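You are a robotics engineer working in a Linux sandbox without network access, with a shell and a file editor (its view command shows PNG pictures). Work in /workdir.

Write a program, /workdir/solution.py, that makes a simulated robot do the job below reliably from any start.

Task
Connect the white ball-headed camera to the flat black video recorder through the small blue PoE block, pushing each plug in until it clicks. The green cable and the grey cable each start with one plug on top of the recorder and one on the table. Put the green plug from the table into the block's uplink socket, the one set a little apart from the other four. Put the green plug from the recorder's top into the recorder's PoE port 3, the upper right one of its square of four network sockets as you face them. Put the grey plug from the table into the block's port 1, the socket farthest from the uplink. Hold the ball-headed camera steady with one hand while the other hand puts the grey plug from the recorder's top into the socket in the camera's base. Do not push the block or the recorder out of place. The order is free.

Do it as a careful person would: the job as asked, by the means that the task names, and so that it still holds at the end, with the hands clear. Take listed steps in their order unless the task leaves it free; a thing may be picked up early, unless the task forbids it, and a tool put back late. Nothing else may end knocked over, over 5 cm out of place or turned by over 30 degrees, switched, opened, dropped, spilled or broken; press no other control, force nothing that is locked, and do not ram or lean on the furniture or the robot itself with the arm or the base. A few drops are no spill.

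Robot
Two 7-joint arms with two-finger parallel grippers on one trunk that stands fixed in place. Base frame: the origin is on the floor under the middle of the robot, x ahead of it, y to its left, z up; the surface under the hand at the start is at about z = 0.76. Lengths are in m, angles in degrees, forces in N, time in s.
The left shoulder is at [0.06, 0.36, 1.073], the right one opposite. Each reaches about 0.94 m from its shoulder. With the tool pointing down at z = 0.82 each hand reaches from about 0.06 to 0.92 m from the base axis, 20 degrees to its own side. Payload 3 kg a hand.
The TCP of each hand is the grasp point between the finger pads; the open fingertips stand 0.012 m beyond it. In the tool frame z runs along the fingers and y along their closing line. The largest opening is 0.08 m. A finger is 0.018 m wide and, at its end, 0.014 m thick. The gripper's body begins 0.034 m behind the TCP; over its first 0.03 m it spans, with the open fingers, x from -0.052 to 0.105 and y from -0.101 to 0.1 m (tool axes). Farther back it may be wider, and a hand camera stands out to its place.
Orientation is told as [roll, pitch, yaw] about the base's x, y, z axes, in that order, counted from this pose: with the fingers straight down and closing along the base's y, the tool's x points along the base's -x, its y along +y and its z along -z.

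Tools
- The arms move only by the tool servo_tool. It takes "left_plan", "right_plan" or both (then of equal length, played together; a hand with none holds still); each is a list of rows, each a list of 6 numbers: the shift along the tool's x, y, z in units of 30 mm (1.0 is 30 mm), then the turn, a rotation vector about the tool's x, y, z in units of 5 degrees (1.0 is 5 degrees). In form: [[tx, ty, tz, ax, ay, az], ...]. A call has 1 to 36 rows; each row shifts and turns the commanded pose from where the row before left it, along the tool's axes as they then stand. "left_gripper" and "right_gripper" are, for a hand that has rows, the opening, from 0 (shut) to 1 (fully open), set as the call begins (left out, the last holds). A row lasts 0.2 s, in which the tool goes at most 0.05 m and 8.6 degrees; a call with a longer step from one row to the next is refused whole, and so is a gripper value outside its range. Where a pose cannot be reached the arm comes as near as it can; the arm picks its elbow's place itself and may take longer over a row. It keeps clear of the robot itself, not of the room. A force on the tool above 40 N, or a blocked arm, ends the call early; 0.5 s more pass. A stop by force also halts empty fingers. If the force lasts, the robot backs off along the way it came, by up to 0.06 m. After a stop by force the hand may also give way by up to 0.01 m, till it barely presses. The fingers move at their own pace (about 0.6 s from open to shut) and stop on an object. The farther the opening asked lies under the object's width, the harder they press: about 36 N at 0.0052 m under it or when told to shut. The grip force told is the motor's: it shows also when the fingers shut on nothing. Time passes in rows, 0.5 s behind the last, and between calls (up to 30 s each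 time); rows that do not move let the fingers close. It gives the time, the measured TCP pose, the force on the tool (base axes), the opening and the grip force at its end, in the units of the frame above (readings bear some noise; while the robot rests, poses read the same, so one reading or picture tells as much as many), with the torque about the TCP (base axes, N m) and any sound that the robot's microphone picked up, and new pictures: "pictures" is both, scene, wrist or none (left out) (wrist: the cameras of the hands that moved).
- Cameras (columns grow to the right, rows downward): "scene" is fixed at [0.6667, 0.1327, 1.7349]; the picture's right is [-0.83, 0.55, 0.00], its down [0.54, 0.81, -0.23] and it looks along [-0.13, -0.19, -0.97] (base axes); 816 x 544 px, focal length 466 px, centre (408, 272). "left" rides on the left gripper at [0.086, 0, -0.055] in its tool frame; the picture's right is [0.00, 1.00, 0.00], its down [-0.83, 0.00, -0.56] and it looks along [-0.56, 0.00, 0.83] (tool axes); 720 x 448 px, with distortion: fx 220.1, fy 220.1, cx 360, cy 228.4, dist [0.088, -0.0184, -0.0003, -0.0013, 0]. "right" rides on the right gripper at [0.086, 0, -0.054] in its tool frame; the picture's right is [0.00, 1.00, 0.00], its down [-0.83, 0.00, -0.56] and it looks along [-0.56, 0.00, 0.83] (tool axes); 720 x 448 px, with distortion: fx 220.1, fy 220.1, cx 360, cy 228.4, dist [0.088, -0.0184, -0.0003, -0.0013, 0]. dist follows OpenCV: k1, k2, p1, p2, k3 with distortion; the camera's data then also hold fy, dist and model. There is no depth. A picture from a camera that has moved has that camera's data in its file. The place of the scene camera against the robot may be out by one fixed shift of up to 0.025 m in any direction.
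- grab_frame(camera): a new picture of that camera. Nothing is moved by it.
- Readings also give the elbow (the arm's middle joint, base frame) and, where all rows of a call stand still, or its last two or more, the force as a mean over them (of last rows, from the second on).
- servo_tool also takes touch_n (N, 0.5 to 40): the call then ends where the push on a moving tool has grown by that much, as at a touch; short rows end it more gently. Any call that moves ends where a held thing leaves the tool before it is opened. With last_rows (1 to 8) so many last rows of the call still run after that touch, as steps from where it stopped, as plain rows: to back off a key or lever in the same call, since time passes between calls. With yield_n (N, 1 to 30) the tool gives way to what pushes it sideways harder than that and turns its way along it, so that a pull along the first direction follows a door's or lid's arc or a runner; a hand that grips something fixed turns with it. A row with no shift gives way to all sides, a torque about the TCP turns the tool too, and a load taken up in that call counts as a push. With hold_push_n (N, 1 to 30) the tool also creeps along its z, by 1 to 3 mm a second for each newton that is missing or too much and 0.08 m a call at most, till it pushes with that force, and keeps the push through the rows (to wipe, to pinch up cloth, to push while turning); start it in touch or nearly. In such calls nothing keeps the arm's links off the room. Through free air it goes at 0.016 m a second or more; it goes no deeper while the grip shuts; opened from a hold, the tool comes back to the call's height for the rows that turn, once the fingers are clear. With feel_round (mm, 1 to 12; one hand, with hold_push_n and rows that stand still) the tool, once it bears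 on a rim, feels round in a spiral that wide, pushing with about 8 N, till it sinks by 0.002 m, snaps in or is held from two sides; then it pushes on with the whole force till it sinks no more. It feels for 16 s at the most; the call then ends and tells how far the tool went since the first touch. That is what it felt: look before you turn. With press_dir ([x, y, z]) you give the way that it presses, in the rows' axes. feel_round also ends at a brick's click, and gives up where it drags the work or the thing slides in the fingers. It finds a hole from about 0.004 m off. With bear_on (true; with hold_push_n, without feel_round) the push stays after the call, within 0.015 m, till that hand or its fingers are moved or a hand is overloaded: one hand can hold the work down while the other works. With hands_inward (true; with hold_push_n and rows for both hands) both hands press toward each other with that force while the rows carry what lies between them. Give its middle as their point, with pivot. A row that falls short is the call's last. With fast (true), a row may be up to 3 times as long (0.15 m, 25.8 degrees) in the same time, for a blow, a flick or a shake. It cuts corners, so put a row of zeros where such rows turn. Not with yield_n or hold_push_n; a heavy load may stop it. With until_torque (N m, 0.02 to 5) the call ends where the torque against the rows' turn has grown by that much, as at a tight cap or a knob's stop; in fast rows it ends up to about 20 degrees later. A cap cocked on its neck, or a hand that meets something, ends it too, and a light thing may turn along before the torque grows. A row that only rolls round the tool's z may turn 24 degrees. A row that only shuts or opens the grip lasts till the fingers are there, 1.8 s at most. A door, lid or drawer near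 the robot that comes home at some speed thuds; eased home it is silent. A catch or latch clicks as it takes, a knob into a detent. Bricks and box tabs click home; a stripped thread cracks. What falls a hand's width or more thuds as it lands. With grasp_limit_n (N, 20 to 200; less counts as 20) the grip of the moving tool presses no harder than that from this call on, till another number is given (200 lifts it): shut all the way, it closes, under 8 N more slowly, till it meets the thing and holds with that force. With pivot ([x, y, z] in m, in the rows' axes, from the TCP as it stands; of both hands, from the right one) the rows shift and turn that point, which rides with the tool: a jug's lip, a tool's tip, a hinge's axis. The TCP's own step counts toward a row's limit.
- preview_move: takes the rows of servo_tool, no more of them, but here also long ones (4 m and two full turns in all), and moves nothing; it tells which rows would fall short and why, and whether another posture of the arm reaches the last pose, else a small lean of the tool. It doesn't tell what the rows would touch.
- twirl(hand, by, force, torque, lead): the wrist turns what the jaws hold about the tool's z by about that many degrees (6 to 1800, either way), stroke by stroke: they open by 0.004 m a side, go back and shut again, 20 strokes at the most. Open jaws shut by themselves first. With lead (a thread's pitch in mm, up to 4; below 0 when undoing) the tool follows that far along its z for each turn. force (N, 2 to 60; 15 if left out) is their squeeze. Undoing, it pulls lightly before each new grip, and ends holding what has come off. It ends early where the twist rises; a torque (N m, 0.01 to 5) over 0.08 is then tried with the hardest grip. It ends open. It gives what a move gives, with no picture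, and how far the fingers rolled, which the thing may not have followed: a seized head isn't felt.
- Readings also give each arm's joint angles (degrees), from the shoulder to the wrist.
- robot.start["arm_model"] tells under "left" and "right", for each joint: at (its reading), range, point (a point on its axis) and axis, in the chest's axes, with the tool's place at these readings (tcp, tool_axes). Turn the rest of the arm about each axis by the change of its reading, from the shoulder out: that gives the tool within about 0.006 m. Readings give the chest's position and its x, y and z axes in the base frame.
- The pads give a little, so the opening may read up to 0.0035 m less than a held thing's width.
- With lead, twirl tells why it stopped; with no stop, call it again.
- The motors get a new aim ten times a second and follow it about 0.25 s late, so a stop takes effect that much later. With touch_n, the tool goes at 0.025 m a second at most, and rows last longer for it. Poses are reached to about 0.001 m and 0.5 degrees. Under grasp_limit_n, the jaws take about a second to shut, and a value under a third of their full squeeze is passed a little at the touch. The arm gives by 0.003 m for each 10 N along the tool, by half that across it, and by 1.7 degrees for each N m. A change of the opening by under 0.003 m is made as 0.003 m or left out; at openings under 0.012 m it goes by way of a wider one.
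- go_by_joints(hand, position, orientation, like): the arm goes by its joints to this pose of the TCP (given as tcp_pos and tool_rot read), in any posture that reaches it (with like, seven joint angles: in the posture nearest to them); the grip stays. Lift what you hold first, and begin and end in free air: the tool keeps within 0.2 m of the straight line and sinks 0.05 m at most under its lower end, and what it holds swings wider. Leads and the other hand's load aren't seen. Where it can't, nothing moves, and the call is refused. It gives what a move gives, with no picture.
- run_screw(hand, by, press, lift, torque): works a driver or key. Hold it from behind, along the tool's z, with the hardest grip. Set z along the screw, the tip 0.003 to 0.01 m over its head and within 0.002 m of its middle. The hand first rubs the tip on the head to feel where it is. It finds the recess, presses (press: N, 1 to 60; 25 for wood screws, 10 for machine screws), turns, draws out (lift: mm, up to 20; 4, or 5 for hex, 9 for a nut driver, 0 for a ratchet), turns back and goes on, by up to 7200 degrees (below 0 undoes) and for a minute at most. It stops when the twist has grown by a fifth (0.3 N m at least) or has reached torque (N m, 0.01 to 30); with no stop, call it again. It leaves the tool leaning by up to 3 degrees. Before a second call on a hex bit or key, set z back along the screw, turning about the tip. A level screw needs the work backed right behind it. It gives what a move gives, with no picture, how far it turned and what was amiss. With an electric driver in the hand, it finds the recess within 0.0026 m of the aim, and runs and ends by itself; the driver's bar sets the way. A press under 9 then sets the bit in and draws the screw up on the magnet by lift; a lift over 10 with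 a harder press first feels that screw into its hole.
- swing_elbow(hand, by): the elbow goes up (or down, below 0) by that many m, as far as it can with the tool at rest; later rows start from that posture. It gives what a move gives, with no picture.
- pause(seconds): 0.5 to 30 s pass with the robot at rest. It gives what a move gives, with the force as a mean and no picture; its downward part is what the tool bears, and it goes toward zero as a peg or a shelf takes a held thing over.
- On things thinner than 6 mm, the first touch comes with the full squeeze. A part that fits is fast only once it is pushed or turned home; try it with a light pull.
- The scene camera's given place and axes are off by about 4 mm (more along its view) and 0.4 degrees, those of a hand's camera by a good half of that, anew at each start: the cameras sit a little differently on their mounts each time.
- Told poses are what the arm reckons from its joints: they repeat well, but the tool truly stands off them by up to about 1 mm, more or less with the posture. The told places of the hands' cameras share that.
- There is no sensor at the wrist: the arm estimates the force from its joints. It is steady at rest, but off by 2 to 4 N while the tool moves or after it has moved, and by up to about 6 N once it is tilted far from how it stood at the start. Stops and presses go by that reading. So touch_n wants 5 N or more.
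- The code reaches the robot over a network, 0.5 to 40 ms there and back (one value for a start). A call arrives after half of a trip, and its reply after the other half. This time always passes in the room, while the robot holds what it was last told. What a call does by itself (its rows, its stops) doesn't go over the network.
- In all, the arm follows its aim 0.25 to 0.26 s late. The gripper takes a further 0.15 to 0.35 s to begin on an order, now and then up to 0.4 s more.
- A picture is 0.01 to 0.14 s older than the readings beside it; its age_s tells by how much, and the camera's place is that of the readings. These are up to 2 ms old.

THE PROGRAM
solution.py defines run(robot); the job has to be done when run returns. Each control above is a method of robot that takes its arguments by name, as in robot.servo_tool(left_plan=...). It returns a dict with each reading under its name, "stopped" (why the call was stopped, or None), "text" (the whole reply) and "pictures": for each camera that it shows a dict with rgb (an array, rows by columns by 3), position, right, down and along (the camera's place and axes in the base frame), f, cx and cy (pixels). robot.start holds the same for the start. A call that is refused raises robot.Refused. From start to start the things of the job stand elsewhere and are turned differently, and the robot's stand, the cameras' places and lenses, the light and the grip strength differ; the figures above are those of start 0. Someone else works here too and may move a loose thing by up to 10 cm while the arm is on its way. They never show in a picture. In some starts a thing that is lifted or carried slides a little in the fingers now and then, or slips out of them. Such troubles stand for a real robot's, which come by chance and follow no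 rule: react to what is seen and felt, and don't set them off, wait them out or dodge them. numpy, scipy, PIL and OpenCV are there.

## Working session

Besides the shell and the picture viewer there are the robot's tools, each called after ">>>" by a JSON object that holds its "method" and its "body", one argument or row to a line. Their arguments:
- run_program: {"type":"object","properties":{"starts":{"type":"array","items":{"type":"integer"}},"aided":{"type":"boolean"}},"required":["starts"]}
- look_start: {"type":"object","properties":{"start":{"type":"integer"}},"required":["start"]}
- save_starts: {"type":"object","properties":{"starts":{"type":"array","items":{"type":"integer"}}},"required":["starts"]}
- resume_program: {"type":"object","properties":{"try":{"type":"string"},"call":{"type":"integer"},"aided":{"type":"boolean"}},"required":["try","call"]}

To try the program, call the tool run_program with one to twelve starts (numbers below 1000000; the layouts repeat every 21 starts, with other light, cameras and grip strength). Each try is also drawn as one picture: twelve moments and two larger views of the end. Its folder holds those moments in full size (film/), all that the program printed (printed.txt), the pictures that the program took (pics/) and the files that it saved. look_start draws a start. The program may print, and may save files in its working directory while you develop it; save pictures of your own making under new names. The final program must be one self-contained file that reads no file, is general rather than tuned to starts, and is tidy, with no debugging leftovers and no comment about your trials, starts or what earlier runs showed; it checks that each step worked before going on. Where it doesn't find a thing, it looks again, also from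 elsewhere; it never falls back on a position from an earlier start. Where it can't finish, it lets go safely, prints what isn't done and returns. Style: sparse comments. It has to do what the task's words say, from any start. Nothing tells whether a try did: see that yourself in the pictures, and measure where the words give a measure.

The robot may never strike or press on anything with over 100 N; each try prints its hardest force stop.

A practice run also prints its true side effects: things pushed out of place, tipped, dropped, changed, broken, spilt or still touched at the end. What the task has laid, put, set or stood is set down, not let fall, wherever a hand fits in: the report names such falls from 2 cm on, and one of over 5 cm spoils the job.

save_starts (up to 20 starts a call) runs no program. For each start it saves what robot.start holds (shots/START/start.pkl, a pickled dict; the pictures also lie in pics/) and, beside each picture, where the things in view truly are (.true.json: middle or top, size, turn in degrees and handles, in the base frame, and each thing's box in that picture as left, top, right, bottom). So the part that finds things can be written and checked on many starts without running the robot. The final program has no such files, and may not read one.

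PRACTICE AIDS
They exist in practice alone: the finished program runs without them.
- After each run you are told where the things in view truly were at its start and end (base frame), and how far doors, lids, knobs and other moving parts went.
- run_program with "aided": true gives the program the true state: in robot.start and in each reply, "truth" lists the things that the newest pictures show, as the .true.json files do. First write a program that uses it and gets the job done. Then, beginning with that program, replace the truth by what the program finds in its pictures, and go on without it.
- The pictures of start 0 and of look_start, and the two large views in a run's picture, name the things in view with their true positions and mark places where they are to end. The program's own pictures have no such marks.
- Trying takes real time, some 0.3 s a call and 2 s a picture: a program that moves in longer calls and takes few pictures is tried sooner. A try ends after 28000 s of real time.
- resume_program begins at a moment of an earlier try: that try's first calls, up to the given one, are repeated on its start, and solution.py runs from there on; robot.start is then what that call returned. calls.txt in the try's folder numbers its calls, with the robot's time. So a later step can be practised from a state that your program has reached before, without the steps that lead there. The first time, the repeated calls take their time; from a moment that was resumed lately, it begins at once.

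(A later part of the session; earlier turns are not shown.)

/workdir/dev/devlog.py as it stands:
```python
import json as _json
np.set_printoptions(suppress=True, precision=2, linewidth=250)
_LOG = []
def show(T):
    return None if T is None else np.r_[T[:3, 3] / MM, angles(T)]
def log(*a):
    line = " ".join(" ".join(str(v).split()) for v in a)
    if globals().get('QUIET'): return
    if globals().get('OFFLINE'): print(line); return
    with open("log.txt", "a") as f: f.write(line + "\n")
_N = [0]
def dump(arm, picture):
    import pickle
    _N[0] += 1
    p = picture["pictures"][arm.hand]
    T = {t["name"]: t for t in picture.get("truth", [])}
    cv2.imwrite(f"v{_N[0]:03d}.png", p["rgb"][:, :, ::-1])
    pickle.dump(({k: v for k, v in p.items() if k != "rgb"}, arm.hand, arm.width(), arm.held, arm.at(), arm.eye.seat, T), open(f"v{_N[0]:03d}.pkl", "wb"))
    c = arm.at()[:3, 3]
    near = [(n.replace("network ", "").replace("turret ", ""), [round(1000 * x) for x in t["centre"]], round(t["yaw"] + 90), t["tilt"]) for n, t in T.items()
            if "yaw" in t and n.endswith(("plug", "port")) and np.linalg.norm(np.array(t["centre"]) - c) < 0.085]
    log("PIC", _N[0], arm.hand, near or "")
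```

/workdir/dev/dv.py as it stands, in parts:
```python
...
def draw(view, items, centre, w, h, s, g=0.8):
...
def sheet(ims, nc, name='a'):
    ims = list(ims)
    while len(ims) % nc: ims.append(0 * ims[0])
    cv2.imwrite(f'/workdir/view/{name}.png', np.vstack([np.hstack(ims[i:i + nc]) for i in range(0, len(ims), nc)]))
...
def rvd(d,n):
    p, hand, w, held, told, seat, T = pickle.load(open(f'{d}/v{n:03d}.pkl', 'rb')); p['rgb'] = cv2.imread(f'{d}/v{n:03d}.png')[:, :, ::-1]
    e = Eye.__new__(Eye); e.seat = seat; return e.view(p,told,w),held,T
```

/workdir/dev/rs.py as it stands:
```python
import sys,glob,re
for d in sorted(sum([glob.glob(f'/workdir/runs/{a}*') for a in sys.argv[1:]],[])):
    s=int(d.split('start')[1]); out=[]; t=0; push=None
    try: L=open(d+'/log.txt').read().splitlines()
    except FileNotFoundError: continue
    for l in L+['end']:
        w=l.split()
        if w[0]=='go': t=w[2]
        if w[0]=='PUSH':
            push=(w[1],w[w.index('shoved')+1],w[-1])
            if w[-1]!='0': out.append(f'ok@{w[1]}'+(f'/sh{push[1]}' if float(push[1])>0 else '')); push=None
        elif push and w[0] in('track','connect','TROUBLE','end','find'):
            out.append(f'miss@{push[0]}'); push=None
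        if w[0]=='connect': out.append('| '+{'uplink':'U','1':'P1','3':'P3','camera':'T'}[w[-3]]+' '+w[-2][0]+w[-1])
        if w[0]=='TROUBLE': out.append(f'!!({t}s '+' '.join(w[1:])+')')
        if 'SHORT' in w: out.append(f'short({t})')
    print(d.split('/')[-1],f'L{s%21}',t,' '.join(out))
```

>>> {"method": "run_program", "body": {
  "starts": [42,70,53,55,58,60,62,67,33,71],
  "aided": true
}}

```text
start 42: the program ran to its end; ended at 359 s after 168 calls; force stops 0; side effects: grey plug a was not pressed home; picture: runs/022_start42/film.png
truly, at the start (base frame, m): second green network plug middle [0.72, 0.13, 0.765], turned -90.0 degrees; poe block uplink port middle [0.843, 0.159, 0.774], turned -90.0 degrees; first green network plug middle [0.691, -0.356, 0.813], turned -55.0 degrees; second grey network plug middle [0.691, 0.24, 0.765], turned -90.0 degrees; first poe block port middle [0.843, 0.249, 0.774], turned -90.0 degrees; turret camera middle [0.616, -0.022, 0.776], turned -85.0 degrees; first grey network plug middle [0.67, -0.23, 0.812], turned -90.0 degrees; turret camera network port middle [0.572, -0.026, 0.771], turned -85.0 degrees; recorder poe adapter lead middle [0.541, 0.317, 0.765]; camera adapter lead middle [0.584, 0.321, 0.771]; recorder poe power plug middle [0.5, 0.36, 0.765], turned 180.0 degrees; grey network cable middle [0.56, -0.194, 0.772]; camera power plug middle [0.67, 0.34, 0.765], turned 180.0 degrees; first grey network plug latch middle [0.684, -0.23, 0.816], turned to -0.0 degrees (shut 0.0, open 8.0); turret camera head middle [0.623, -0.021, 0.817], turned to -0.0 degrees (shut 0.0, open 60.0); recorder poe adapter middle [0.58, 0.474, 0.809], turned -90.0 degrees
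truly, at the end (base frame, m): second green network plug middle [0.826, 0.158, 0.773], turned -90.0 degrees; poe block uplink port middle [0.844, 0.158, 0.774], turned -90.0 degrees; first green network plug middle [0.61, -0.304, 0.79], turned -55.0 degrees; third poe port middle [0.625, -0.294, 0.791], turned -55.0 degrees; second grey network plug middle [0.826, 0.248, 0.773], turned -90.0 degrees; first poe block port middle [0.844, 0.248, 0.774], turned -90.0 degrees; turret camera middle [0.616, -0.022, 0.776], turned -85.0 degrees; first grey network plug middle [0.726, -0.135, 0.771], turned -65.0 degrees; turret camera network port middle [0.572, -0.026, 0.771], turned -85.0 degrees; first left outlet switch middle [0.536, 0.49, 0.801], turned to 12.0 degrees (shut -12.0, open 12.0); recorder poe adapter middle [0.58, 0.474, 0.809], turned -90.0 degrees; recorder poe power plug middle [0.5, 0.36, 0.765], turned 180.0 degrees; recorder poe adapter lead middle [0.541, 0.317, 0.765]; camera adapter lead middle [0.584, 0.321, 0.771]; second left outlet switch middle [0.676, 0.49, 0.801], turned to 12.0 degrees (shut -12.0, open 12.0); camera power plug middle [0.67, 0.34, 0.765], turned 180.0 degrees
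truly, parts that move: first grey network plug latch turns from 0 (shut) to 8 (open) degrees: -0 at the start, -0 to -0 on the way, -0 at the end; turret camera head turns from 0 (shut) to 60 (open) degrees: -0 at the start, -0 to -0 on the way, -0 at the end; first green network plug latch turns from 0 (shut) to 8 (open) degrees: -0 at the start, -0 to -0 on the way, -0 at the end; second grey network plug latch turns from 0 (shut) to 8 (open) degrees: -0 at the start, -0 to -0 on the way, -0 at the end; second green network plug latch turns from 0 (shut) to 8 (open) degrees: -0 at the start, -0 to -0 on the way, -0 at the end; first blue network plug latch turns from 0 (shut) to 8 (open) degrees: -0 at the start, -0 to -0 on the way, -0 at the end; second blue network plug latch turns from 0 (shut) to 8 (open) degrees: -0 at the start, -0 to -0 on the way, -0 at the end; first left outlet switch turns from -12 (shut) to 12 (open) degrees: 12 at the start, 12 to 12 on the way, 12 at the end
Trouble with the grey plug from the recorder in the camera: the plug slipped out of the fingers.
Trouble with the grey plug from the recorder in the camera: the plug lay too near other things to be gripped straight.
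Trouble with the grey plug from the recorder in the camera: the plug lay too near other things to be gripped straight.
Trouble with the grey plug from the recorder in the camera: there is no room for the hand at the plug.
Trouble with the grey plug from the recorder in the camera: there is no room for the hand at the plug.
Trouble with the grey plug from the recorder in the camera: there is no room for the hand at the plug.
NOT done: the grey plug from the recorder in the camera

start 70: the program ran to its end; ended at 242 s after 123 calls; force stops 0; side effects: none; picture: runs/022_start70/film.png
truly, at the start (base frame, m): second green network plug middle [0.77, 0.28, 0.765], turned -90.0 degrees; poe block uplink port middle [0.893, 0.309, 0.774], turned -90.0 degrees; first green network plug middle [0.742, -0.206, 0.813], turned -55.0 degrees; third poe port middle [0.675, -0.144, 0.791], turned -55.0 degrees; second grey network plug middle [0.74, 0.39, 0.765], turned -90.0 degrees; first poe block port middle [0.893, 0.399, 0.774], turned -90.0 degrees; turret camera middle [0.66, 0.12, 0.776], turned -90.0 degrees; first grey network plug middle [0.72, -0.08, 0.812], turned -90.0 degrees; turret camera network port middle [0.616, 0.12, 0.771], turned -90.0 degrees; first green network plug latch middle [0.752, -0.198, 0.818], turned to -0.0 degrees (shut 0.0, open 8.0); first grey network plug latch middle [0.734, -0.08, 0.816], turned to -0.0 degrees (shut 0.0, open 8.0); recorder poe adapter lead middle [0.591, 0.468, 0.765]; recorder poe power plug middle [0.55, 0.51, 0.765], turned 180.0 degrees; turret camera head middle [0.667, 0.12, 0.817], turned to -0.0 degrees (shut 0.0, open 60.0); camera adapter lead middle [0.64, 0.473, 0.771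]; green network cable middle [0.809, -0.028, 0.79]
truly, at the end (base frame, m): second green network plug middle [0.877, 0.309, 0.773], turned -90.0 degrees; poe block uplink port middle [0.895, 0.309, 0.774], turned -90.0 degrees; first green network plug middle [0.661, -0.154, 0.79], turned -55.0 degrees; third poe port middle [0.675, -0.144, 0.791], turned -55.0 degrees; second grey network plug middle [0.877, 0.399, 0.773], turned -90.0 degrees; turret camera middle [0.66, 0.12, 0.776], turned -90.0 degrees; first grey network plug middle [0.598, 0.12, 0.77], turned -90.0 degrees; recorder poe power plug middle [0.55, 0.51, 0.765], turned 180.0 degrees; recorder poe adapter lead middle [0.591, 0.468, 0.765]; camera adapter lead middle [0.64, 0.473, 0.771]; first left outlet switch middle [0.586, 0.64, 0.801], turned to 12.0 degrees (shut -12.0, open 12.0); recorder poe adapter middle [0.63, 0.624, 0.809], turned -90.0 degrees; camera lead splitter middle [0.405, -0.66, 0.765], turned -90.0 degrees; camera power lead middle [0.398, -0.681, 0.766]; camera network lead middle [0.37, -0.68, 0.771]; camera power plug middle [0.72, 0.49, 0.765], turned 180.0 degrees
truly, parts that move: first green network plug latch turns from 0 (shut) to 8 (open) degrees: -0 at the start, -0 to -0 on the way, -0 at the end; first grey network plug latch turns from 0 (shut) to 8 (open) degrees: -0 at the start, -0 to -0 on the way, -0 at the end; turret camera head turns from 0 (shut) to 60 (open) degrees: -0 at the start, -0 to -0 on the way, -0 at the end; second green network plug latch turns from 0 (shut) to 8 (open) degrees: -0 at the start, -0 to -0 on the way, -0 at the end; second grey network plug latch turns from 0 (shut) to 8 (open) degrees: -0 at the start, -0 to -0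 on the way, -0 at the end; second blue network plug latch turns from 0 (shut) to 8 (open) degrees: -0 at the start, -0 to -0 on the way, -0 at the end; first blue network plug latch turns from 0 (shut) to 8 (open) degrees: -0 at the start, -0 to -0 on the way, -0 at the end; first left outlet switch turns from -12 (shut) to 12 (open) degrees: 12 at the start, 12 to 12 on the way, 12 at the end

start 53: the program ran to its end; ended at 239 s after 125 calls; force stops 0; side effects: none; picture: runs/022_start53/film.png
truly, at the start (base frame, m): second green network plug middle [0.77, 0.18, 0.765], turned -90.0 degrees; poe block uplink port middle [0.893, 0.209, 0.774], turned -90.0 degrees; first green network plug middle [0.742, -0.306, 0.813], turned -55.0 degrees; third poe port middle [0.675, -0.244, 0.791], turned -55.0 degrees; second grey network plug middle [0.74, 0.29, 0.765], turned -90.0 degrees; first poe block port middle [0.893, 0.299, 0.774], turned -90.0 degrees; turret camera middle [0.66, 0.02, 0.776], turned -90.0 degrees; first grey network plug middle [0.72, -0.18, 0.812], turned -90.0 degrees; turret camera network port middle [0.616, 0.02, 0.771], turned -90.0 degrees; first grey network plug latch middle [0.733, -0.18, 0.816], turned to -0.0 degrees (shut 0.0, open 8.0); turret camera head middle [0.667, 0.02, 0.817], turned to -0.0 degrees (shut 0.0, open 60.0); first green network plug latch middle [0.752, -0.298, 0.818], turned to -0.0 degrees (shut 0.0, open 8.0); recorder poe adapter lead middle [0.591, 0.367, 0.765]; grey network cable middle [0.67, 0.0, 0.768]; camera adapter lead middle [0.64, 0.373, 0.771]; recorder poe power plug middle [0.55, 0.41, 0.765], turned 180.0 degrees
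truly, at the end (base frame, m): second green network plug middle [0.881, 0.208, 0.773], turned -90.0 degrees; first green network plug middle [0.661, -0.254, 0.79], turned -55.0 degrees; third poe port middle [0.675, -0.244, 0.791], turned -55.0 degrees; second grey network plug middle [0.881, 0.298, 0.773], turned -90.0 degrees; turret camera middle [0.66, 0.019, 0.776], turned -90.0 degrees; first grey network plug middle [0.598, 0.019, 0.77], turned -90.0 degrees; turret camera network port middle [0.615, 0.019, 0.771], turned -90.0 degrees; recorder poe power plug middle [0.55, 0.41, 0.765], turned 180.0 degrees; first left outlet switch middle [0.586, 0.54, 0.801], turned to 12.0 degrees (shut -12.0, open 12.0); recorder poe adapter middle [0.63, 0.524, 0.809], turned -90.0 degrees; recorder poe adapter lead middle [0.591, 0.367, 0.765]; camera adapter lead middle [0.64, 0.373, 0.771]; camera power plug middle [0.72, 0.39, 0.765], turned 180.0 degrees; second left outlet switch middle [0.726, 0.54, 0.801], turned to 12.0 degrees (shut -12.0, open 12.0); camera adapter middle [0.77, 0.528, 0.805], turned -90.0 degrees; alarm input terminal block middle [0.793, -0.443, 0.791], turned -55.0 degrees
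truly, parts that move: first grey network plug latch turns from 0 (shut) to 8 (open) degrees: -0 at the start, -0 to -0 on the way, -0 at the end; turret camera head turns from 0 (shut) to 60 (open) degrees: -0 at the start, -0.1 to -0 on the way, -0.1 at the end; first green network plug latch turns from 0 (shut) to 8 (open) degrees: -0 at the start, -0 to -0 on the way, -0 at the end; second grey network plug latch turns from 0 (shut) to 8 (open) degrees: -0 at the start, -0 to -0 on the way, -0 at the end; second green network plug latch turns from 0 (shut) to 8 (open) degrees: -0 at the start, -0 to 2.7 on the way, -0 at the end; first blue network plug latch turns from 0 (shut) to 8 (open) degrees: -0 at the start, -0 to -0 on the way, -0 at the end; second blue network plug latch turns from 0 (shut) to 8 (open) degrees: -0 at the start, -0 to -0 on the way, -0 at the end; second left outlet switch turns from -12 (shut) to 12 (open) degrees: 12 at the start, 12 to 12 on the way, 12 at the end

start 55: the program ran to its end; ended at 286 s after 164 calls; force stops 0; side effects: none; picture: runs/022_start55/film.png
truly, at the start (base frame, m): second green network plug middle [0.77, 0.28, 0.765], turned -90.0 degrees; poe block uplink port middle [0.893, 0.309, 0.774], turned -90.0 degrees; first green network plug middle [0.742, -0.206, 0.813], turned -55.0 degrees; second grey network plug middle [0.74, 0.39, 0.765], turned -90.0 degrees; first poe block port middle [0.893, 0.399, 0.774], turned -90.0 degrees; turret camera middle [0.66, 0.12, 0.776], turned -90.0 degrees; first grey network plug middle [0.72, -0.08, 0.812], turned -90.0 degrees; turret camera network port middle [0.616, 0.12, 0.771], turned -90.0 degrees; first grey network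 plug latch middle [0.733, -0.08, 0.816], turned to -0.0 degrees (shut 0.0, open 8.0); recorder poe adapter lead middle [0.591, 0.467, 0.765]; first green network plug latch middle [0.752, -0.198, 0.818], turned to -0.0 degrees (shut 0.0, open 8.0); recorder poe power plug middle [0.55, 0.51, 0.765], turned 180.0 degrees; camera adapter lead middle [0.64, 0.473, 0.771]; recorder poe adapter middle [0.63, 0.624, 0.809], turned -90.0 degrees; turret camera head middle [0.667, 0.12, 0.817], turned to -0.0 degrees (shut 0.0, open 60.0); first left outlet switch middle [0.586, 0.64, 0.801], turned to 12.0 degrees (shut -12.0, open 12.0)
truly, at the end (base frame, m): second green network plug middle [0.877, 0.309, 0.773], turned -90.0 degrees; poe block uplink port middle [0.894, 0.309, 0.774], turned -90.0 degrees; first green network plug middle [0.661, -0.154, 0.79], turned -55.0 degrees; third poe port middle [0.675, -0.144, 0.791], turned -55.0 degrees; second grey network plug middle [0.877, 0.399, 0.773], turned -90.0 degrees; turret camera middle [0.66, 0.119, 0.776], turned -90.0 degrees; first grey network plug middle [0.598, 0.12, 0.77], turned -90.0 degrees; turret camera network port middle [0.616, 0.119, 0.771], turned -90.0 degrees; recorder poe power plug middle [0.55, 0.51, 0.765], turned 180.0 degrees; recorder poe adapter lead middle [0.591, 0.467, 0.765]; camera adapter lead middle [0.64, 0.473, 0.771]; first left outlet switch middle [0.586, 0.64, 0.801], turned to 12.0 degrees (shut -12.0, open 12.0); recorder poe adapter middle [0.63, 0.624, 0.809], turned -90.0 degrees; camera lead splitter middle [0.405, -0.66, 0.765], turned -90.0 degrees; camera power lead middle [0.398, -0.681, 0.766]; camera network lead middle [0.37, -0.68, 0.771]
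truly, parts that move: first grey network plug latch turns from 0 (shut) to 8 (open) degrees: -0 at the start, -0 to 3.2 on the way, -0 at the end; first green network plug latch turns from 0 (shut) to 8 (open) degrees: -0 at the start, -0 to -0 on the way, -0 at the end; turret camera head turns from 0 (shut) to 60 (open) degrees: -0 at the start, -0.1 to -0 on the way, -0.1 at the end; first left outlet switch turns from -12 (shut) to 12 (open) degrees: 12 at the start, 12 to 12 on the way, 12 at the end; second green network plug latch turns from 0 (shut) to 8 (open) degrees: -0 at the start, -0 to 1.7 on the way, -0 at the end; second grey network plug latch turns from 0 (shut) to 8 (open) degrees: -0 at the start, -0 to -0 on the way, -0 at the end; second blue network plug latch turns from 0 (shut) to 8 (open) degrees: -0 at the start, -0 to -0 on the way, -0 at the end; first blue network plug latch turns from 0 (shut) to 8 (open) degrees: -0 at the start, -0 to -0 on the way, -0 at the end

start 58: the program ran to its end; ended at 248 s after 134 calls; force stops 0; side effects: none; picture: runs/022_start58/film.png
truly, at the start (base frame, m): second green network plug middle [0.72, 0.18, 0.765], turned -90.0 degrees; poe block uplink port middle [0.843, 0.209, 0.774], turned -90.0 degrees; first green network plug middle [0.692, -0.306, 0.813], turned -55.0 degrees; second grey network plug middle [0.69, 0.29, 0.765], turned -90.0 degrees; first poe block port middle [0.843, 0.299, 0.774], turned -90.0 degrees; turret camera middle [0.61, 0.02, 0.776], turned -90.0 degrees; first grey network plug middle [0.67, -0.18, 0.812], turned -90.0 degrees; turret camera network port middle [0.566, 0.02, 0.771], turned -90.0 degrees; first grey network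 plug latch middle [0.683, -0.18, 0.816], turned to -0.0 degrees (shut 0.0, open 8.0); first green network plug latch middle [0.702, -0.298, 0.818], turned to -0.0 degrees (shut 0.0, open 8.0); green network cable middle [0.759, -0.128, 0.79]; recorder poe adapter lead middle [0.541, 0.367, 0.765]; camera adapter lead middle [0.59, 0.373, 0.771]; turret camera head middle [0.617, 0.02, 0.817], turned to -0.0 degrees (shut 0.0, open 60.0); second grey network plug latch middle [0.704, 0.29, 0.77], turned to -0.0 degrees (shut 0.0, open 8.0); video recorder middle [0.804, -0.276, 0.783], turned -55.0 degrees
truly, at the end (base frame, m): second green network plug middle [0.828, 0.21, 0.773], turned -92.0 degrees; poe block uplink port middle [0.845, 0.209, 0.774], turned -92.0 degrees; first green network plug middle [0.61, -0.254, 0.79], turned -55.0 degrees; third poe port middle [0.625, -0.244, 0.791], turned -55.0 degrees; second grey network plug middle [0.83, 0.3, 0.773], turned -92.0 degrees; first poe block port middle [0.848, 0.299, 0.774], turned -92.0 degrees; turret camera middle [0.609, 0.02, 0.776], turned -90.0 degrees; first grey network plug middle [0.547, 0.02, 0.77], turned -90.0 degrees; turret camera network port middle [0.565, 0.02, 0.771], turned -90.0 degrees; recorder poe power plug middle [0.5, 0.41, 0.765], turned 180.0 degrees; recorder poe adapter lead middle [0.541, 0.367, 0.765]; camera adapter lead middle [0.59, 0.373, 0.771]; camera power plug middle [0.67, 0.39, 0.765], turned 180.0 degrees; alarm input terminal block middle [0.743, -0.443, 0.791], turned -55.0 degrees; alarm output terminal block middle [0.743, -0.443, 0.777], turned -55.0 degrees; recorder power switch middle [0.771, -0.471, 0.778], turned to -12.0 degrees (shut -12.0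, open 12.0)
truly, parts that move: first grey network plug latch turns from 0 (shut) to 8 (open) degrees: -0 at the start, -0 to -0 on the way, -0 at the end; first green network plug latch turns from 0 (shut) to 8 (open) degrees: -0 at the start, -0 to -0 on the way, -0 at the end; turret camera head turns from 0 (shut) to 60 (open) degrees: -0 at the start, -0.1 to -0 on the way, -0.1 at the end; second grey network plug latch turns from 0 (shut) to 8 (open) degrees: -0 at the start, -0 to -0 on the way, -0 at the end; second green network plug latch turns from 0 (shut) to 8 (open) degrees: -0 at the start, -0 to -0 on the way, -0 at the end; first blue network plug latch turns from 0 (shut) to 8 (open) degrees: -0 at the start, -0 to -0 on the way, -0 at the end; second blue network plug latch turns from 0 (shut) to 8 (open) degrees: -0 at the start, -0 to -0 on the way, -0 at the end; first left outlet switch turns from -12 (shut) to 12 (open) degrees: 12 at the start, 12 to 12 on the way, 12 at the end

start 60: the program ran to its end; ended at 234 s after 123 calls; force stops 0; side effects: none; picture: runs/022_start60/film.png
truly, at the start (base frame, m): second green network plug middle [0.72, 0.18, 0.765], turned -90.0 degrees; poe block uplink port middle [0.843, 0.209, 0.774], turned -90.0 degrees; first green network plug middle [0.692, -0.306, 0.813], turned -55.0 degrees; third poe port middle [0.625, -0.244, 0.791], turned -55.0 degrees; second grey network plug middle [0.69, 0.29, 0.765], turned -90.0 degrees; first poe block port middle [0.843, 0.299, 0.774], turned -90.0 degrees; turret camera middle [0.61, 0.02, 0.776], turned -90.0 degrees; first grey network plug middle [0.67, -0.18, 0.812], turned -90.0 degrees; turret camera network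 port middle [0.566, 0.02, 0.771], turned -90.0 degrees; first grey network plug latch middle [0.683, -0.18, 0.816], turned to -0.0 degrees (shut 0.0, open 8.0); recorder poe adapter lead middle [0.541, 0.367, 0.765]; camera adapter lead middle [0.59, 0.373, 0.771]; first green network plug latch middle [0.702, -0.298, 0.818], turned to -0.0 degrees (shut 0.0, open 8.0); recorder poe power plug middle [0.5, 0.41, 0.765], turned 180.0 degrees; turret camera head middle [0.617, 0.02, 0.817], turned to -0.0 degrees (shut 0.0, open 60.0); second grey network plug latch middle [0.704, 0.29, 0.77], turned to -0.0 degrees (shut 0.0, open 8.0)
truly, at the end (base frame, m): second green network plug middle [0.827, 0.208, 0.773], turned -89.0 degrees; first green network plug middle [0.61, -0.254, 0.79], turned -55.0 degrees; third poe port middle [0.625, -0.244, 0.791], turned -55.0 degrees; second grey network plug middle [0.826, 0.298, 0.773], turned -89.0 degrees; turret camera middle [0.61, 0.02, 0.776], turned -90.0 degrees; first grey network plug middle [0.548, 0.02, 0.77], turned -90.0 degrees; turret camera network port middle [0.565, 0.02, 0.771], turned -90.0 degrees; recorder poe power plug middle [0.5, 0.41, 0.765], turned 180.0 degrees; first left outlet switch middle [0.536, 0.54, 0.801], turned to 12.0 degrees (shut -12.0, open 12.0); recorder poe adapter middle [0.58, 0.524, 0.809], turned -90.0 degrees; recorder poe adapter lead middle [0.541, 0.367, 0.765]; camera adapter lead middle [0.59, 0.373, 0.771]; camera power plug middle [0.67, 0.39, 0.765], turned 180.0 degrees; second left outlet switch middle [0.676, 0.54, 0.801], turned to 12.0 degrees (shut -12.0, open 12.0); camera adapter middle [0.72, 0.528, 0.805], turned -90.0 degrees; alarm input terminal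 block middle [0.743, -0.443, 0.791], turned -55.0 degrees
truly, parts that move: first grey network plug latch turns from 0 (shut) to 8 (open) degrees: -0 at the start, -0 to -0 on the way, -0 at the end; first green network plug latch turns from 0 (shut) to 8 (open) degrees: -0 at the start, -0 to -0 on the way, -0 at the end; turret camera head turns from 0 (shut) to 60 (open) degrees: -0 at the start, -0.1 to -0 on the way, -0 at the end; second grey network plug latch turns from 0 (shut) to 8 (open) degrees: -0 at the start, -0 to -0 on the way, -0 at the end; second green network plug latch turns from 0 (shut) to 8 (open) degrees: -0 at the start, -0 to -0 on the way, -0 at the end; first blue network plug latch turns from 0 (shut) to 8 (open) degrees: -0 at the start, -0 to -0 on the way, -0 at the end; second blue network plug latch turns from 0 (shut) to 8 (open) degrees: -0 at the start, -0 to -0 on the way, -0 at the end; second left outlet switch turns from -12 (shut) to 12 (open) degrees: 12 at the start, 12 to 12 on the way, 12 at the end

start 62: the program ran to its end; ended at 241 s after 123 calls; force stops 0; side effects: none; picture: runs/022_start62/film.png
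truly, at the start (base frame, m): second green network plug middle [0.72, 0.18, 0.765], turned -90.0 degrees; poe block uplink port middle [0.843, 0.209, 0.774], turned -90.0 degrees; first green network plug middle [0.692, -0.306, 0.813], turned -55.0 degrees; third poe port middle [0.625, -0.244, 0.791], turned -55.0 degrees; second grey network plug middle [0.69, 0.29, 0.765], turned -90.0 degrees; first poe block port middle [0.843, 0.299, 0.774], turned -90.0 degrees; turret camera middle [0.61, 0.02, 0.776], turned -90.0 degrees; first grey network plug middle [0.67, -0.18, 0.812], turned -90.0 degrees; turret camera network port middle [0.566, 0.02, 0.771], turned -90.0 degrees; first grey network plug latch middle [0.683, -0.18, 0.816], turned to -0.0 degrees (shut 0.0, open 8.0); first green network plug latch middle [0.702, -0.298, 0.818], turned to -0.0 degrees (shut 0.0, open 8.0); turret camera head middle [0.617, 0.02, 0.817], turned to -0.0 degrees (shut 0.0, open 60.0); green network cable middle [0.759, -0.128, 0.79]; grey network cable middle [0.62, 0.0, 0.768]; recorder poe adapter lead middle [0.541, 0.367, 0.765]; recorder poe power plug middle [0.5, 0.41, 0.765], turned 180.0 degrees
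truly, at the end (base frame, m): second green network plug middle [0.827, 0.208, 0.773], turned -89.0 degrees; poe block uplink port middle [0.845, 0.208, 0.774], turned -89.0 degrees; first green network plug middle [0.61, -0.254, 0.79], turned -55.0 degrees; third poe port middle [0.625, -0.244, 0.791], turned -55.0 degrees; second grey network plug middle [0.826, 0.298, 0.773], turned -89.0 degrees; first poe block port middle [0.844, 0.298, 0.774], turned -89.0 degrees; turret camera middle [0.61, 0.02, 0.776], turned -89.0 degrees; first grey network plug middle [0.548, 0.019, 0.77], turned -89.0 degrees; turret camera network port middle [0.566, 0.019, 0.771], turned -89.0 degrees; recorder poe power plug middle [0.5, 0.41, 0.765], turned 180.0 degrees; first left outlet switch middle [0.536, 0.54, 0.801], turned to 12.0 degrees (shut -12.0, open 12.0); recorder poe adapter middle [0.58, 0.524, 0.809], turned -90.0 degrees; recorder poe adapter lead middle [0.541, 0.367, 0.765]; camera adapter lead middle [0.59, 0.373, 0.771]; camera power plug middle [0.67, 0.39, 0.765], turned 180.0 degrees; second left outlet switch middle [0.676, 0.54, 0.801], turned to 12.0 degrees (shut -12.0, open 12.0)
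truly, parts that move: first grey network plug latch turns from 0 (shut) to 8 (open) degrees: -0 at the start, -0 to -0 on the way, -0 at the end; first green network plug latch turns from 0 (shut) to 8 (open) degrees: -0 at the start, -0 to -0 on the way, -0 at the end; turret camera head turns from 0 (shut) to 60 (open) degrees: -0 at the start, -0.8 to -0 on the way, -0.8 at the end; second green network plug latch turns from 0 (shut) to 8 (open) degrees: -0 at the start, -0 to -0 on the way, -0 at the end; second grey network plug latch turns from 0 (shut) to 8 (open) degrees: -0 at the start, -0 to -0 on the way, -0 at the end; first blue network plug latch turns from 0 (shut) to 8 (open) degrees: -0 at the start, -0 to -0 on the way, -0 at the end; second blue network plug latch turns from 0 (shut) to 8 (open) degrees: -0 at the start, -0 to -0 on the way, -0 at the end; first left outlet switch turns from -12 (shut) to 12 (open) degrees: 12 at the start, 12 to 12 on the way, 12 at the end

start 67: the program ran to its end; ended at 245 s after 124 calls; force stops 0; side effects: none; picture: runs/022_start67/film.png
truly, at the start (base frame, m): second green network plug middle [0.82, 0.18, 0.765], turned -90.0 degrees; poe block uplink port middle [0.943, 0.209, 0.774], turned -90.0 degrees; first green network plug middle [0.792, -0.306, 0.813], turned -55.0 degrees; third poe port middle [0.725, -0.244, 0.791], turned -55.0 degrees; second grey network plug middle [0.79, 0.29, 0.765], turned -90.0 degrees; first poe block port middle [0.943, 0.299, 0.774], turned -90.0 degrees; turret camera middle [0.71, 0.02, 0.776], turned -90.0 degrees; first grey network plug middle [0.77, -0.18, 0.812], turned -90.0 degrees; turret camera network port middle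 [0.666, 0.02, 0.771], turned -90.0 degrees; first green network plug latch middle [0.802, -0.298, 0.818], turned to -0.0 degrees (shut 0.0, open 8.0); recorder poe adapter lead middle [0.641, 0.368, 0.765]; recorder poe power plug middle [0.6, 0.41, 0.765], turned 180.0 degrees; turret camera head middle [0.717, 0.02, 0.817], turned to -0.0 degrees (shut 0.0, open 60.0); camera adapter lead middle [0.69, 0.373, 0.771]; green network cable middle [0.859, -0.128, 0.79]; grey network cable middle [0.72, 0.0, 0.768]
truly, at the end (base frame, m): second green network plug middle [0.926, 0.209, 0.773], turned -90.0 degrees; first green network plug middle [0.711, -0.254, 0.79], turned -55.0 degrees; third poe port middle [0.725, -0.244, 0.791], turned -55.0 degrees; second grey network plug middle [0.927, 0.299, 0.773], turned -90.0 degrees; turret camera middle [0.711, 0.02, 0.776], turned -90.0 degrees; first grey network plug middle [0.649, 0.02, 0.77], turned -90.0 degrees; turret camera network port middle [0.666, 0.02, 0.771], turned -90.0 degrees; recorder poe power plug middle [0.6, 0.41, 0.765], turned 180.0 degrees; recorder poe adapter lead middle [0.641, 0.368, 0.765]; camera adapter lead middle [0.69, 0.373, 0.771]; camera power plug middle [0.77, 0.39, 0.765], turned 180.0 degrees; camera lead splitter middle [0.455, -0.76, 0.765], turned -90.0 degrees; camera network lead middle [0.42, -0.78, 0.771]; camera power lead middle [0.448, -0.781, 0.766]; camera power socket middle [0.37, -0.78, 0.767], turned -90.0 degrees; alarm input terminal block middle [0.843, -0.443, 0.791], turned -55.0 degrees
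truly, parts that move: first green network plug latch turns from 0 (shut) to 8 (open) degrees: -0 at the start, -0 to -0 on the way, -0 at the end; turret camera head turns from 0 (shut) to 60 (open) degrees: -0 at the start, -0.1 to -0 on the way, 0 at the end; second grey network plug latch turns from 0 (shut) to 8 (open) degrees: -0 at the start, -0 to -0 on the way, -0 at the end; second green network plug latch turns from 0 (shut) to 8 (open) degrees: -0 at the start, -0 to -0 on the way, -0 at the end; first grey network plug latch turns from 0 (shut) to 8 (open) degrees: -0 at the start, -0 to 2.6 on the way, -0 at the end; first blue network plug latch turns from 0 (shut) to 8 (open) degrees: -0 at the start, -0 to -0 on the way, -0 at the end; second blue network plug latch turns from 0 (shut) to 8 (open) degrees: -0 at the start, -0 to -0 on the way, -0 at the end; first left outlet switch turns from -12 (shut) to 12 (open) degrees: 12 at the start, 12 to 12 on the way, 12 at the end

start 33: the program ran to its end; ended at 241 s after 123 calls; force stops 0; side effects: none; picture: runs/022_start33/film.png
truly, at the start (base frame, m): second green network plug middle [0.82, 0.18, 0.765], turned -90.0 degrees; poe block uplink port middle [0.943, 0.209, 0.774], turned -90.0 degrees; first green network plug middle [0.792, -0.306, 0.813], turned -55.0 degrees; third poe port middle [0.725, -0.244, 0.791], turned -55.0 degrees; second grey network plug middle [0.79, 0.29, 0.765], turned -90.0 degrees; first poe block port middle [0.943, 0.299, 0.774], turned -90.0 degrees; turret camera middle [0.71, 0.02, 0.776], turned -90.0 degrees; first grey network plug middle [0.77, -0.18, 0.812], turned -90.0 degrees; turret camera network port middle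 [0.666, 0.02, 0.771], turned -90.0 degrees; recorder poe adapter lead middle [0.641, 0.367, 0.765]; recorder poe power plug middle [0.6, 0.41, 0.765], turned 180.0 degrees; camera adapter lead middle [0.69, 0.373, 0.771]; recorder poe adapter middle [0.68, 0.524, 0.809], turned -90.0 degrees; first left outlet switch middle [0.636, 0.54, 0.801], turned to 12.0 degrees (shut -12.0, open 12.0); camera power plug middle [0.77, 0.39, 0.765], turned 180.0 degrees; first grey network plug latch middle [0.783, -0.18, 0.816], turned to -0.0 degrees (shut 0.0, open 8.0)
truly, at the end (base frame, m): second green network plug middle [0.927, 0.209, 0.773], turned -90.0 degrees; first green network plug middle [0.711, -0.254, 0.79], turned -55.0 degrees; third poe port middle [0.725, -0.244, 0.791], turned -55.0 degrees; second grey network plug middle [0.926, 0.299, 0.773], turned -90.0 degrees; first poe block port middle [0.944, 0.299, 0.774], turned -90.0 degrees; turret camera middle [0.71, 0.02, 0.776], turned -90.0 degrees; first grey network plug middle [0.648, 0.02, 0.77], turned -90.0 degrees; turret camera network port middle [0.666, 0.02, 0.771], turned -90.0 degrees; recorder poe power plug middle [0.6, 0.41, 0.765], turned 180.0 degrees; first left outlet switch middle [0.636, 0.54, 0.801], turned to 12.0 degrees (shut -12.0, open 12.0); recorder poe adapter lead middle [0.641, 0.367, 0.765]; recorder poe adapter middle [0.68, 0.524, 0.809], turned -90.0 degrees; camera adapter lead middle [0.69, 0.373, 0.771]; camera power plug middle [0.77, 0.39, 0.765], turned 180.0 degrees; second left outlet switch middle [0.776, 0.54, 0.801], turned to 12.0 degrees (shut -12.0, open 12.0); camera lead splitter middle [0.455, -0.76, 0.765], turned -90.0 degrees
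truly, parts that move: first left outlet switch turns from -12 (shut) to 12 (open) degrees: 12 at the start, 12 to 12 on the way, 12 at the end; first grey network plug latch turns from 0 (shut) to 8 (open) degrees: -0 at the start, -0 to -0 on the way, -0 at the end; turret camera head turns from 0 (shut) to 60 (open) degrees: -0 at the start, -0 to 0.1 on the way, 0.1 at the end; first green network plug latch turns from 0 (shut) to 8 (open) degrees: -0 at the start, -0 to -0 on the way, -0 at the end; second grey network plug latch turns from 0 (shut) to 8 (open) degrees: -0 at the start, -0 to -0 on the way, -0 at the end; second green network plug latch turns from 0 (shut) to 8 (open) degrees: -0 at the start, -0 to -0 on the way, -0 at the end; first blue network plug latch turns from 0 (shut) to 8 (open) degrees: -0 at the start, -0 to -0 on the way, -0 at the end; second blue network plug latch turns from 0 (shut) to 8 (open) degrees: -0 at the start, -0 to -0 on the way, -0 at the end

start 71: the program ran to its end; ended at 233 s after 122 calls; force stops 0; side effects: none; picture: runs/022_start71/film.png
truly, at the start (base frame, m): second green network plug middle [0.72, 0.13, 0.765], turned -90.0 degrees; poe block uplink port middle [0.843, 0.159, 0.774], turned -90.0 degrees; first green network plug middle [0.692, -0.356, 0.813], turned -55.0 degrees; third poe port middle [0.625, -0.294, 0.791], turned -55.0 degrees; second grey network plug middle [0.69, 0.24, 0.765], turned -90.0 degrees; first poe block port middle [0.843, 0.249, 0.774], turned -90.0 degrees; turret camera middle [0.625, -0.01, 0.776], turned -163.0 degrees; first grey network plug middle [0.67, -0.23, 0.812], turned -90.0 degrees; turret camera network port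 middle [0.612, 0.033, 0.771], turned -163.0 degrees; second grey network plug latch middle [0.704, 0.24, 0.77], turned to -0.0 degrees (shut 0.0, open 8.0); camera adapter lead middle [0.582, 0.327, 0.771]; second green network plug latch middle [0.733, 0.13, 0.77], turned to -0.0 degrees (shut 0.0, open 8.0); camera power plug middle [0.67, 0.34, 0.765], turned 180.0 degrees; recorder poe adapter lead middle [0.541, 0.317, 0.765]; grey network cable middle [0.556, -0.192, 0.769]; turret camera head middle [0.627, -0.017, 0.817], turned to -0.0 degrees (shut 0.0, open 60.0)
truly, at the end (base frame, m): second green network plug middle [0.826, 0.159, 0.773], turned -90.0 degrees; first green network plug middle [0.61, -0.304, 0.79], turned -55.0 degrees; third poe port middle [0.625, -0.294, 0.791], turned -55.0 degrees; second grey network plug middle [0.826, 0.249, 0.773], turned -90.0 degrees; first poe block port middle [0.843, 0.249, 0.774], turned -90.0 degrees; turret camera middle [0.625, -0.01, 0.776], turned -163.0 degrees; first grey network plug middle [0.607, 0.05, 0.77], turned -163.0 degrees; turret camera network port middle [0.612, 0.033, 0.771], turned -163.0 degrees; first left outlet switch middle [0.536, 0.49, 0.801], turned to 12.0 degrees (shut -12.0, open 12.0); recorder poe adapter middle [0.58, 0.474, 0.809], turned -90.0 degrees; recorder poe power plug middle [0.5, 0.36, 0.765], turned 180.0 degrees; recorder poe adapter lead middle [0.541, 0.317, 0.765]; camera adapter lead middle [0.582, 0.327, 0.771]; second left outlet switch middle [0.676, 0.49, 0.801], turned to 12.0 degrees (shut -12.0, open 12.0); camera power plug middle [0.67, 0.34, 0.765], turned 180.0 degrees; camera adapter middle [0.72, 0.478, 0.805], turned -90.0 degrees
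truly, parts that move: second grey network plug latch turns from 0 (shut) to 8 (open) degrees: -0 at the start, -0 to -0 on the way, -0 at the end; second green network plug latch turns from 0 (shut) to 8 (open) degrees: -0 at the start, -0 to -0 on the way, -0 at the end; turret camera head turns from 0 (shut) to 60 (open) degrees: -0 at the start, -0 to 0.1 on the way, 0.1 at the end; first grey network plug latch turns from 0 (shut) to 8 (open) degrees: -0 at the start, -0 to 3.7 on the way, -0 at the end; first green network plug latch turns from 0 (shut) to 8 (open) degrees: -0 at the start, -0 to -0 on the way, -0 at the end; first blue network plug latch turns from 0 (shut) to 8 (open) degrees: -0 at the start, -0 to -0 on the way, -0 at the end; second blue network plug latch turns from 0 (shut) to 8 (open) degrees: -0 at the start, -0 to -0 on the way, -0 at the end; third left outlet switch turns from -12 (shut) to 12 (open) degrees: 12 at the start, 12 to 12 on the way, 12 at the end
```

```bash
cd /workdir; python3 dev/rs.py 022 | cut -c1-420; awk '/connect.*camera/{n++} n>=1' runs/022_start42/log.txt | grep -v "^find\|^plug\|^go left\|\[ 450\|\[ 620" | head -60 | sed 's/err.*F/F/' | cut -c1-150
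```

```text
022_start33 L12 240.6 | U l29 ok@14/sh0.8 | P1 l26 ok@14/sh0.8 | P3 r14 ok@14 | T r20 ok@14
022_start42 L0 359.4 | U l14 ok@14/sh1.0 | P1 l14 ok@14/sh0.3 | P3 r14 ok@14 | T r20 short(179.7) !!(179.7s the plug slipped out of the fingers) | T r20 !!(216.5s the plug lay too near other things to be gripped straight) short(219.6) | T r-10 !!(254.6s the plug lay too near other things to be gripped straight) | T r21 !!(289.7s there is no room for the hand at the plug) | T r20 !!(319.3s there is no room for the han
022_start53 L11 238.6 | U l14 ok@15/sh4.7 | P1 l14 ok@14/sh0.7 | P3 r14 ok@14 | T r20 ok@14
022_start55 L13 286.3 | U l14 miss@8 miss@4 miss@8 ok@15/sh5.4 | P1 l14 ok@14/sh0.4 | P3 r14 ok@14 | T r20 ok@15
022_start58 L16 247.9 | U l14 ok@14/sh1.2 | P1 l14 miss@4 ok@14/sh0.7 | P3 r14 ok@14 | T r20 ok@14
022_start60 L18 233.7 | U l14 ok@14 | P1 l14 ok@14 | P3 r14 ok@14 | T r20 ok@14
022_start62 L20 241.3 | U l14 ok@14/sh1.2 | P1 l14 ok@14 | P3 r14 ok@14 | T r20 ok@14
022_start67 L4 245.4 | U l29 ok@14/sh1.1 | P1 l24 ok@14/sh0.9 | P3 r14 ok@14 | T r20 ok@15
022_start70 L7 241.7 | U l14 ok@14/sh1.8 | P1 l14 ok@14/sh1.2 | P3 r14 ok@14 | T r20 ok@14
022_start71 L8 233.3 | U l14 ok@14/sh0.1 | P1 l14 ok@14/sh0.2 | P3 r14 ok@14 | T l21 ok@15
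connect the grey plug from the recorder in the camera right 20
go right 170.7 [ 719.83 -229.15 871.93 0.28 -0. -0. ] F [-0.8 0.8 -0.3] 0.0481 0.0    
PIC 30 right [('first grey plug', [670, -230, 812], 0, 89)]
pick [ 670.36 -229.66 811.7 0.11 -0. -0. ] 0.91 grey
room 0 20 1.2
go right 173.2 [ 662.3 -229.67 839.55 0.11 20. -0. ] F [-0.3 -0.3 0.8] 0.0281 0.0    
grasp 20
go right 175.1 [ 662.3 -229.67 822.55 0.11 20. -0. ] F [-1.8 0.1 0.8] 0.0281 0.0    
go right 176.8 [ 662.29 -229.7 822.52 0.15 20.02 -0.04] F [-1.7 0.1 1.1] 0.0124 38.9    
PIC 31 right [('third poe port', [625, -294, 791], 35, 90), ('first grey plug', [670, -231, 812], -1, 89)]
held [ 0. -0.38 0.67 0.03 -0.62 0. ] nose [ 0. -0.37 0.43] 0.73 1.0
grip 15 -5.6 4.1 -4.7
go right 179.7 [501.8 -29.9 818.42 4.45 20.62 -0.1 ] F [-3.2 -0.2 0.6] 0.0 30.4 stopped in row 13 (right hand): the held thing left the tool; the comm
TROUBLE the plug slipped out of the fingers
go right 182.6 [ 572.4 -118.3 869.7 2.4 20.5 0. ] F [-2.9 -0.4 0.3] 0.0239 0.0    
go right 184.1 [ 572.4 -118.3 919.7 2.4 20.5 0. ] F [-1.5 1.6 0.1] 0.0239 0.0    
PIC 32 left 
PIC 33 right 
connect the grey plug from the recorder in the camera right 20
go right 208.7 [ 693.79 -125.55 834.84 16.75 -0. -0. ] F [0.8 1. 0.6] 0.0481 0.1    
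PIC 34 right [('first grey plug', [647, -142, 766], 17, 86)]
pick [ 646.74 -141. 765.17 17.54 -0. -0. ] 0.91 grey
room -50 -1 2.9
go right 212.4 [ 642.69 -142.05 790.82 -32.46 -1. -0. ] F [-1.2 1.2 0.8] 0.061 0.0    
grasp -1
go right 214.3 [ 642.69 -142.05 773.82 -32.46 -1. -0. ] F [-2.8 -0.6 6. ] 0.0614 1.4    
go right 216.5 [ 642.7 -142.04 773.79 -32.42 -0.98 0.02] F [ 0. -1.3 0.5] 0.0126 38.7    
PIC 35 right [('first grey plug', [654, -150, 767], -29, 90)]
held [-0.61 0.5 3.3 0. 10.57 -0. ] nose [-1. 0.5 7.43] 0.47 0.57
TROUBLE the plug lay too near other things to be gripped straight
go right 219.6 [ 666.07 -229.66 845.35 0.11 -1. -0. ] F [-1.7 2.2 0.3] 0.0 30.5 stopped in row 8 (right hand): the held thing left the tool; the comma
go right 221.3 [ 648.7 -165.5 844.8 -24. -0.9 -0.2] F [-1.7 2.9 0.8] 0.0239 0.0    
go right 222.8 [ 648.7 -165.5 894.8 -24. -0.9 -0.2] F [0.4 2. 0. ] 0.0239 0.1    
PIC 36 left 
PIC 37 right 
connect the grey plug from the recorder in the camera right -10
go right 247.7 [ 737.13 -136.89 834.14 -5.69 -0. -0. ] F [-0.3 0.2 -0.6] 0.0478 0.1    
PIC 38 right [('first grey plug', [688, -134, 766], -4, 85)]
pick [ 687.63 -132.9 765.34 -3.65 -0. -0. ] 0.92 grey
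room -20 14 0.0
go right 250.6 [ 680.77 -131.39 792.66 -23.65 14. -0. ] F [-2.1 1.8 0.3] 0.0409 0.1    
grasp 14
go right 252.5 [ 680.77 -131.39 775.66 -23.65 14. -0. ] F [-0.6 1. 1.3] 0.0409 0.0    
go right 254.6 [ 680.71 -131.41 775.63 -23.67 14.05 0.04] F [ 0.1 1.1 -0.4] 0.0124 38.7    
PIC 39 right [('first grey plug', [687, -135, 766], -23, 87)]
held [-0.01 0.41 0.74 -0. -2.01 -0. ] nose [-0.02 0.41 -0.05] 0.7 0.87
TROUBLE the plug lay too near other things to be gripped straight
go right 259.3 [ 663.22 -229.67 847.02 0.11 14. -0. ] F [-1.4 1.3 -0.6] 0.0124 39.2    
go right 261.9 [ 663.22 -229.67 824.02 0.11 14. -0. ] F [0.6 1. 0.8] 0.0124 39.2    
go right 263.6 [ 663.22 -229.64 824.05 0.15 14.03 -0.01] F [-0.1 1. 1.5] 0.0244 0.0    
go right 265.1 [ 663.22 -229.64 874.05 0.15 14.03 -0.01] F [-0.7 0.3 0.6] 0.0244 0.0    
PIC 40 left 
PIC 41 right 
connect the grey plug from the recorder in the camera right 21
go right 289.7 [ 773.58 -117.63 834.54 18.31 -0. -0. ] F [-0.5 1.7 1.4] 0.0476 0.2    
PIC 42 right [('first grey plug', [726, -135, 771], 25, 72)]
pick [ 726.41 -134.12 765.29 21.11 -0. -0. ] 0.88 grey
TROUBLE there is no room for the hand at the plug
go right 292.8 [ 773.46 -117.63 834.58 18.36 -0.03 0.04] F [-0.5 1.6 1.3] 0.0237 0.1    
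go right 294.3 [ 773.46 -117.63 884.58 18.36 -0.03 0.04] F [-0.8 3. 1. ] 0.0237 0.0    
```

```bash
cd /workdir/dev; cat > t_d.py <<'EOF'
exec(open('/workdir/dev/dv.py').read())
d='/workdir/runs/022_start42'
sheet([draw(rvd(d,n)[0],[],(400,270),420,330,1.15) for n in (29,33,37,41,42,39)],3)
EOF
python3 t_d.py
```

```text
(no output)
```

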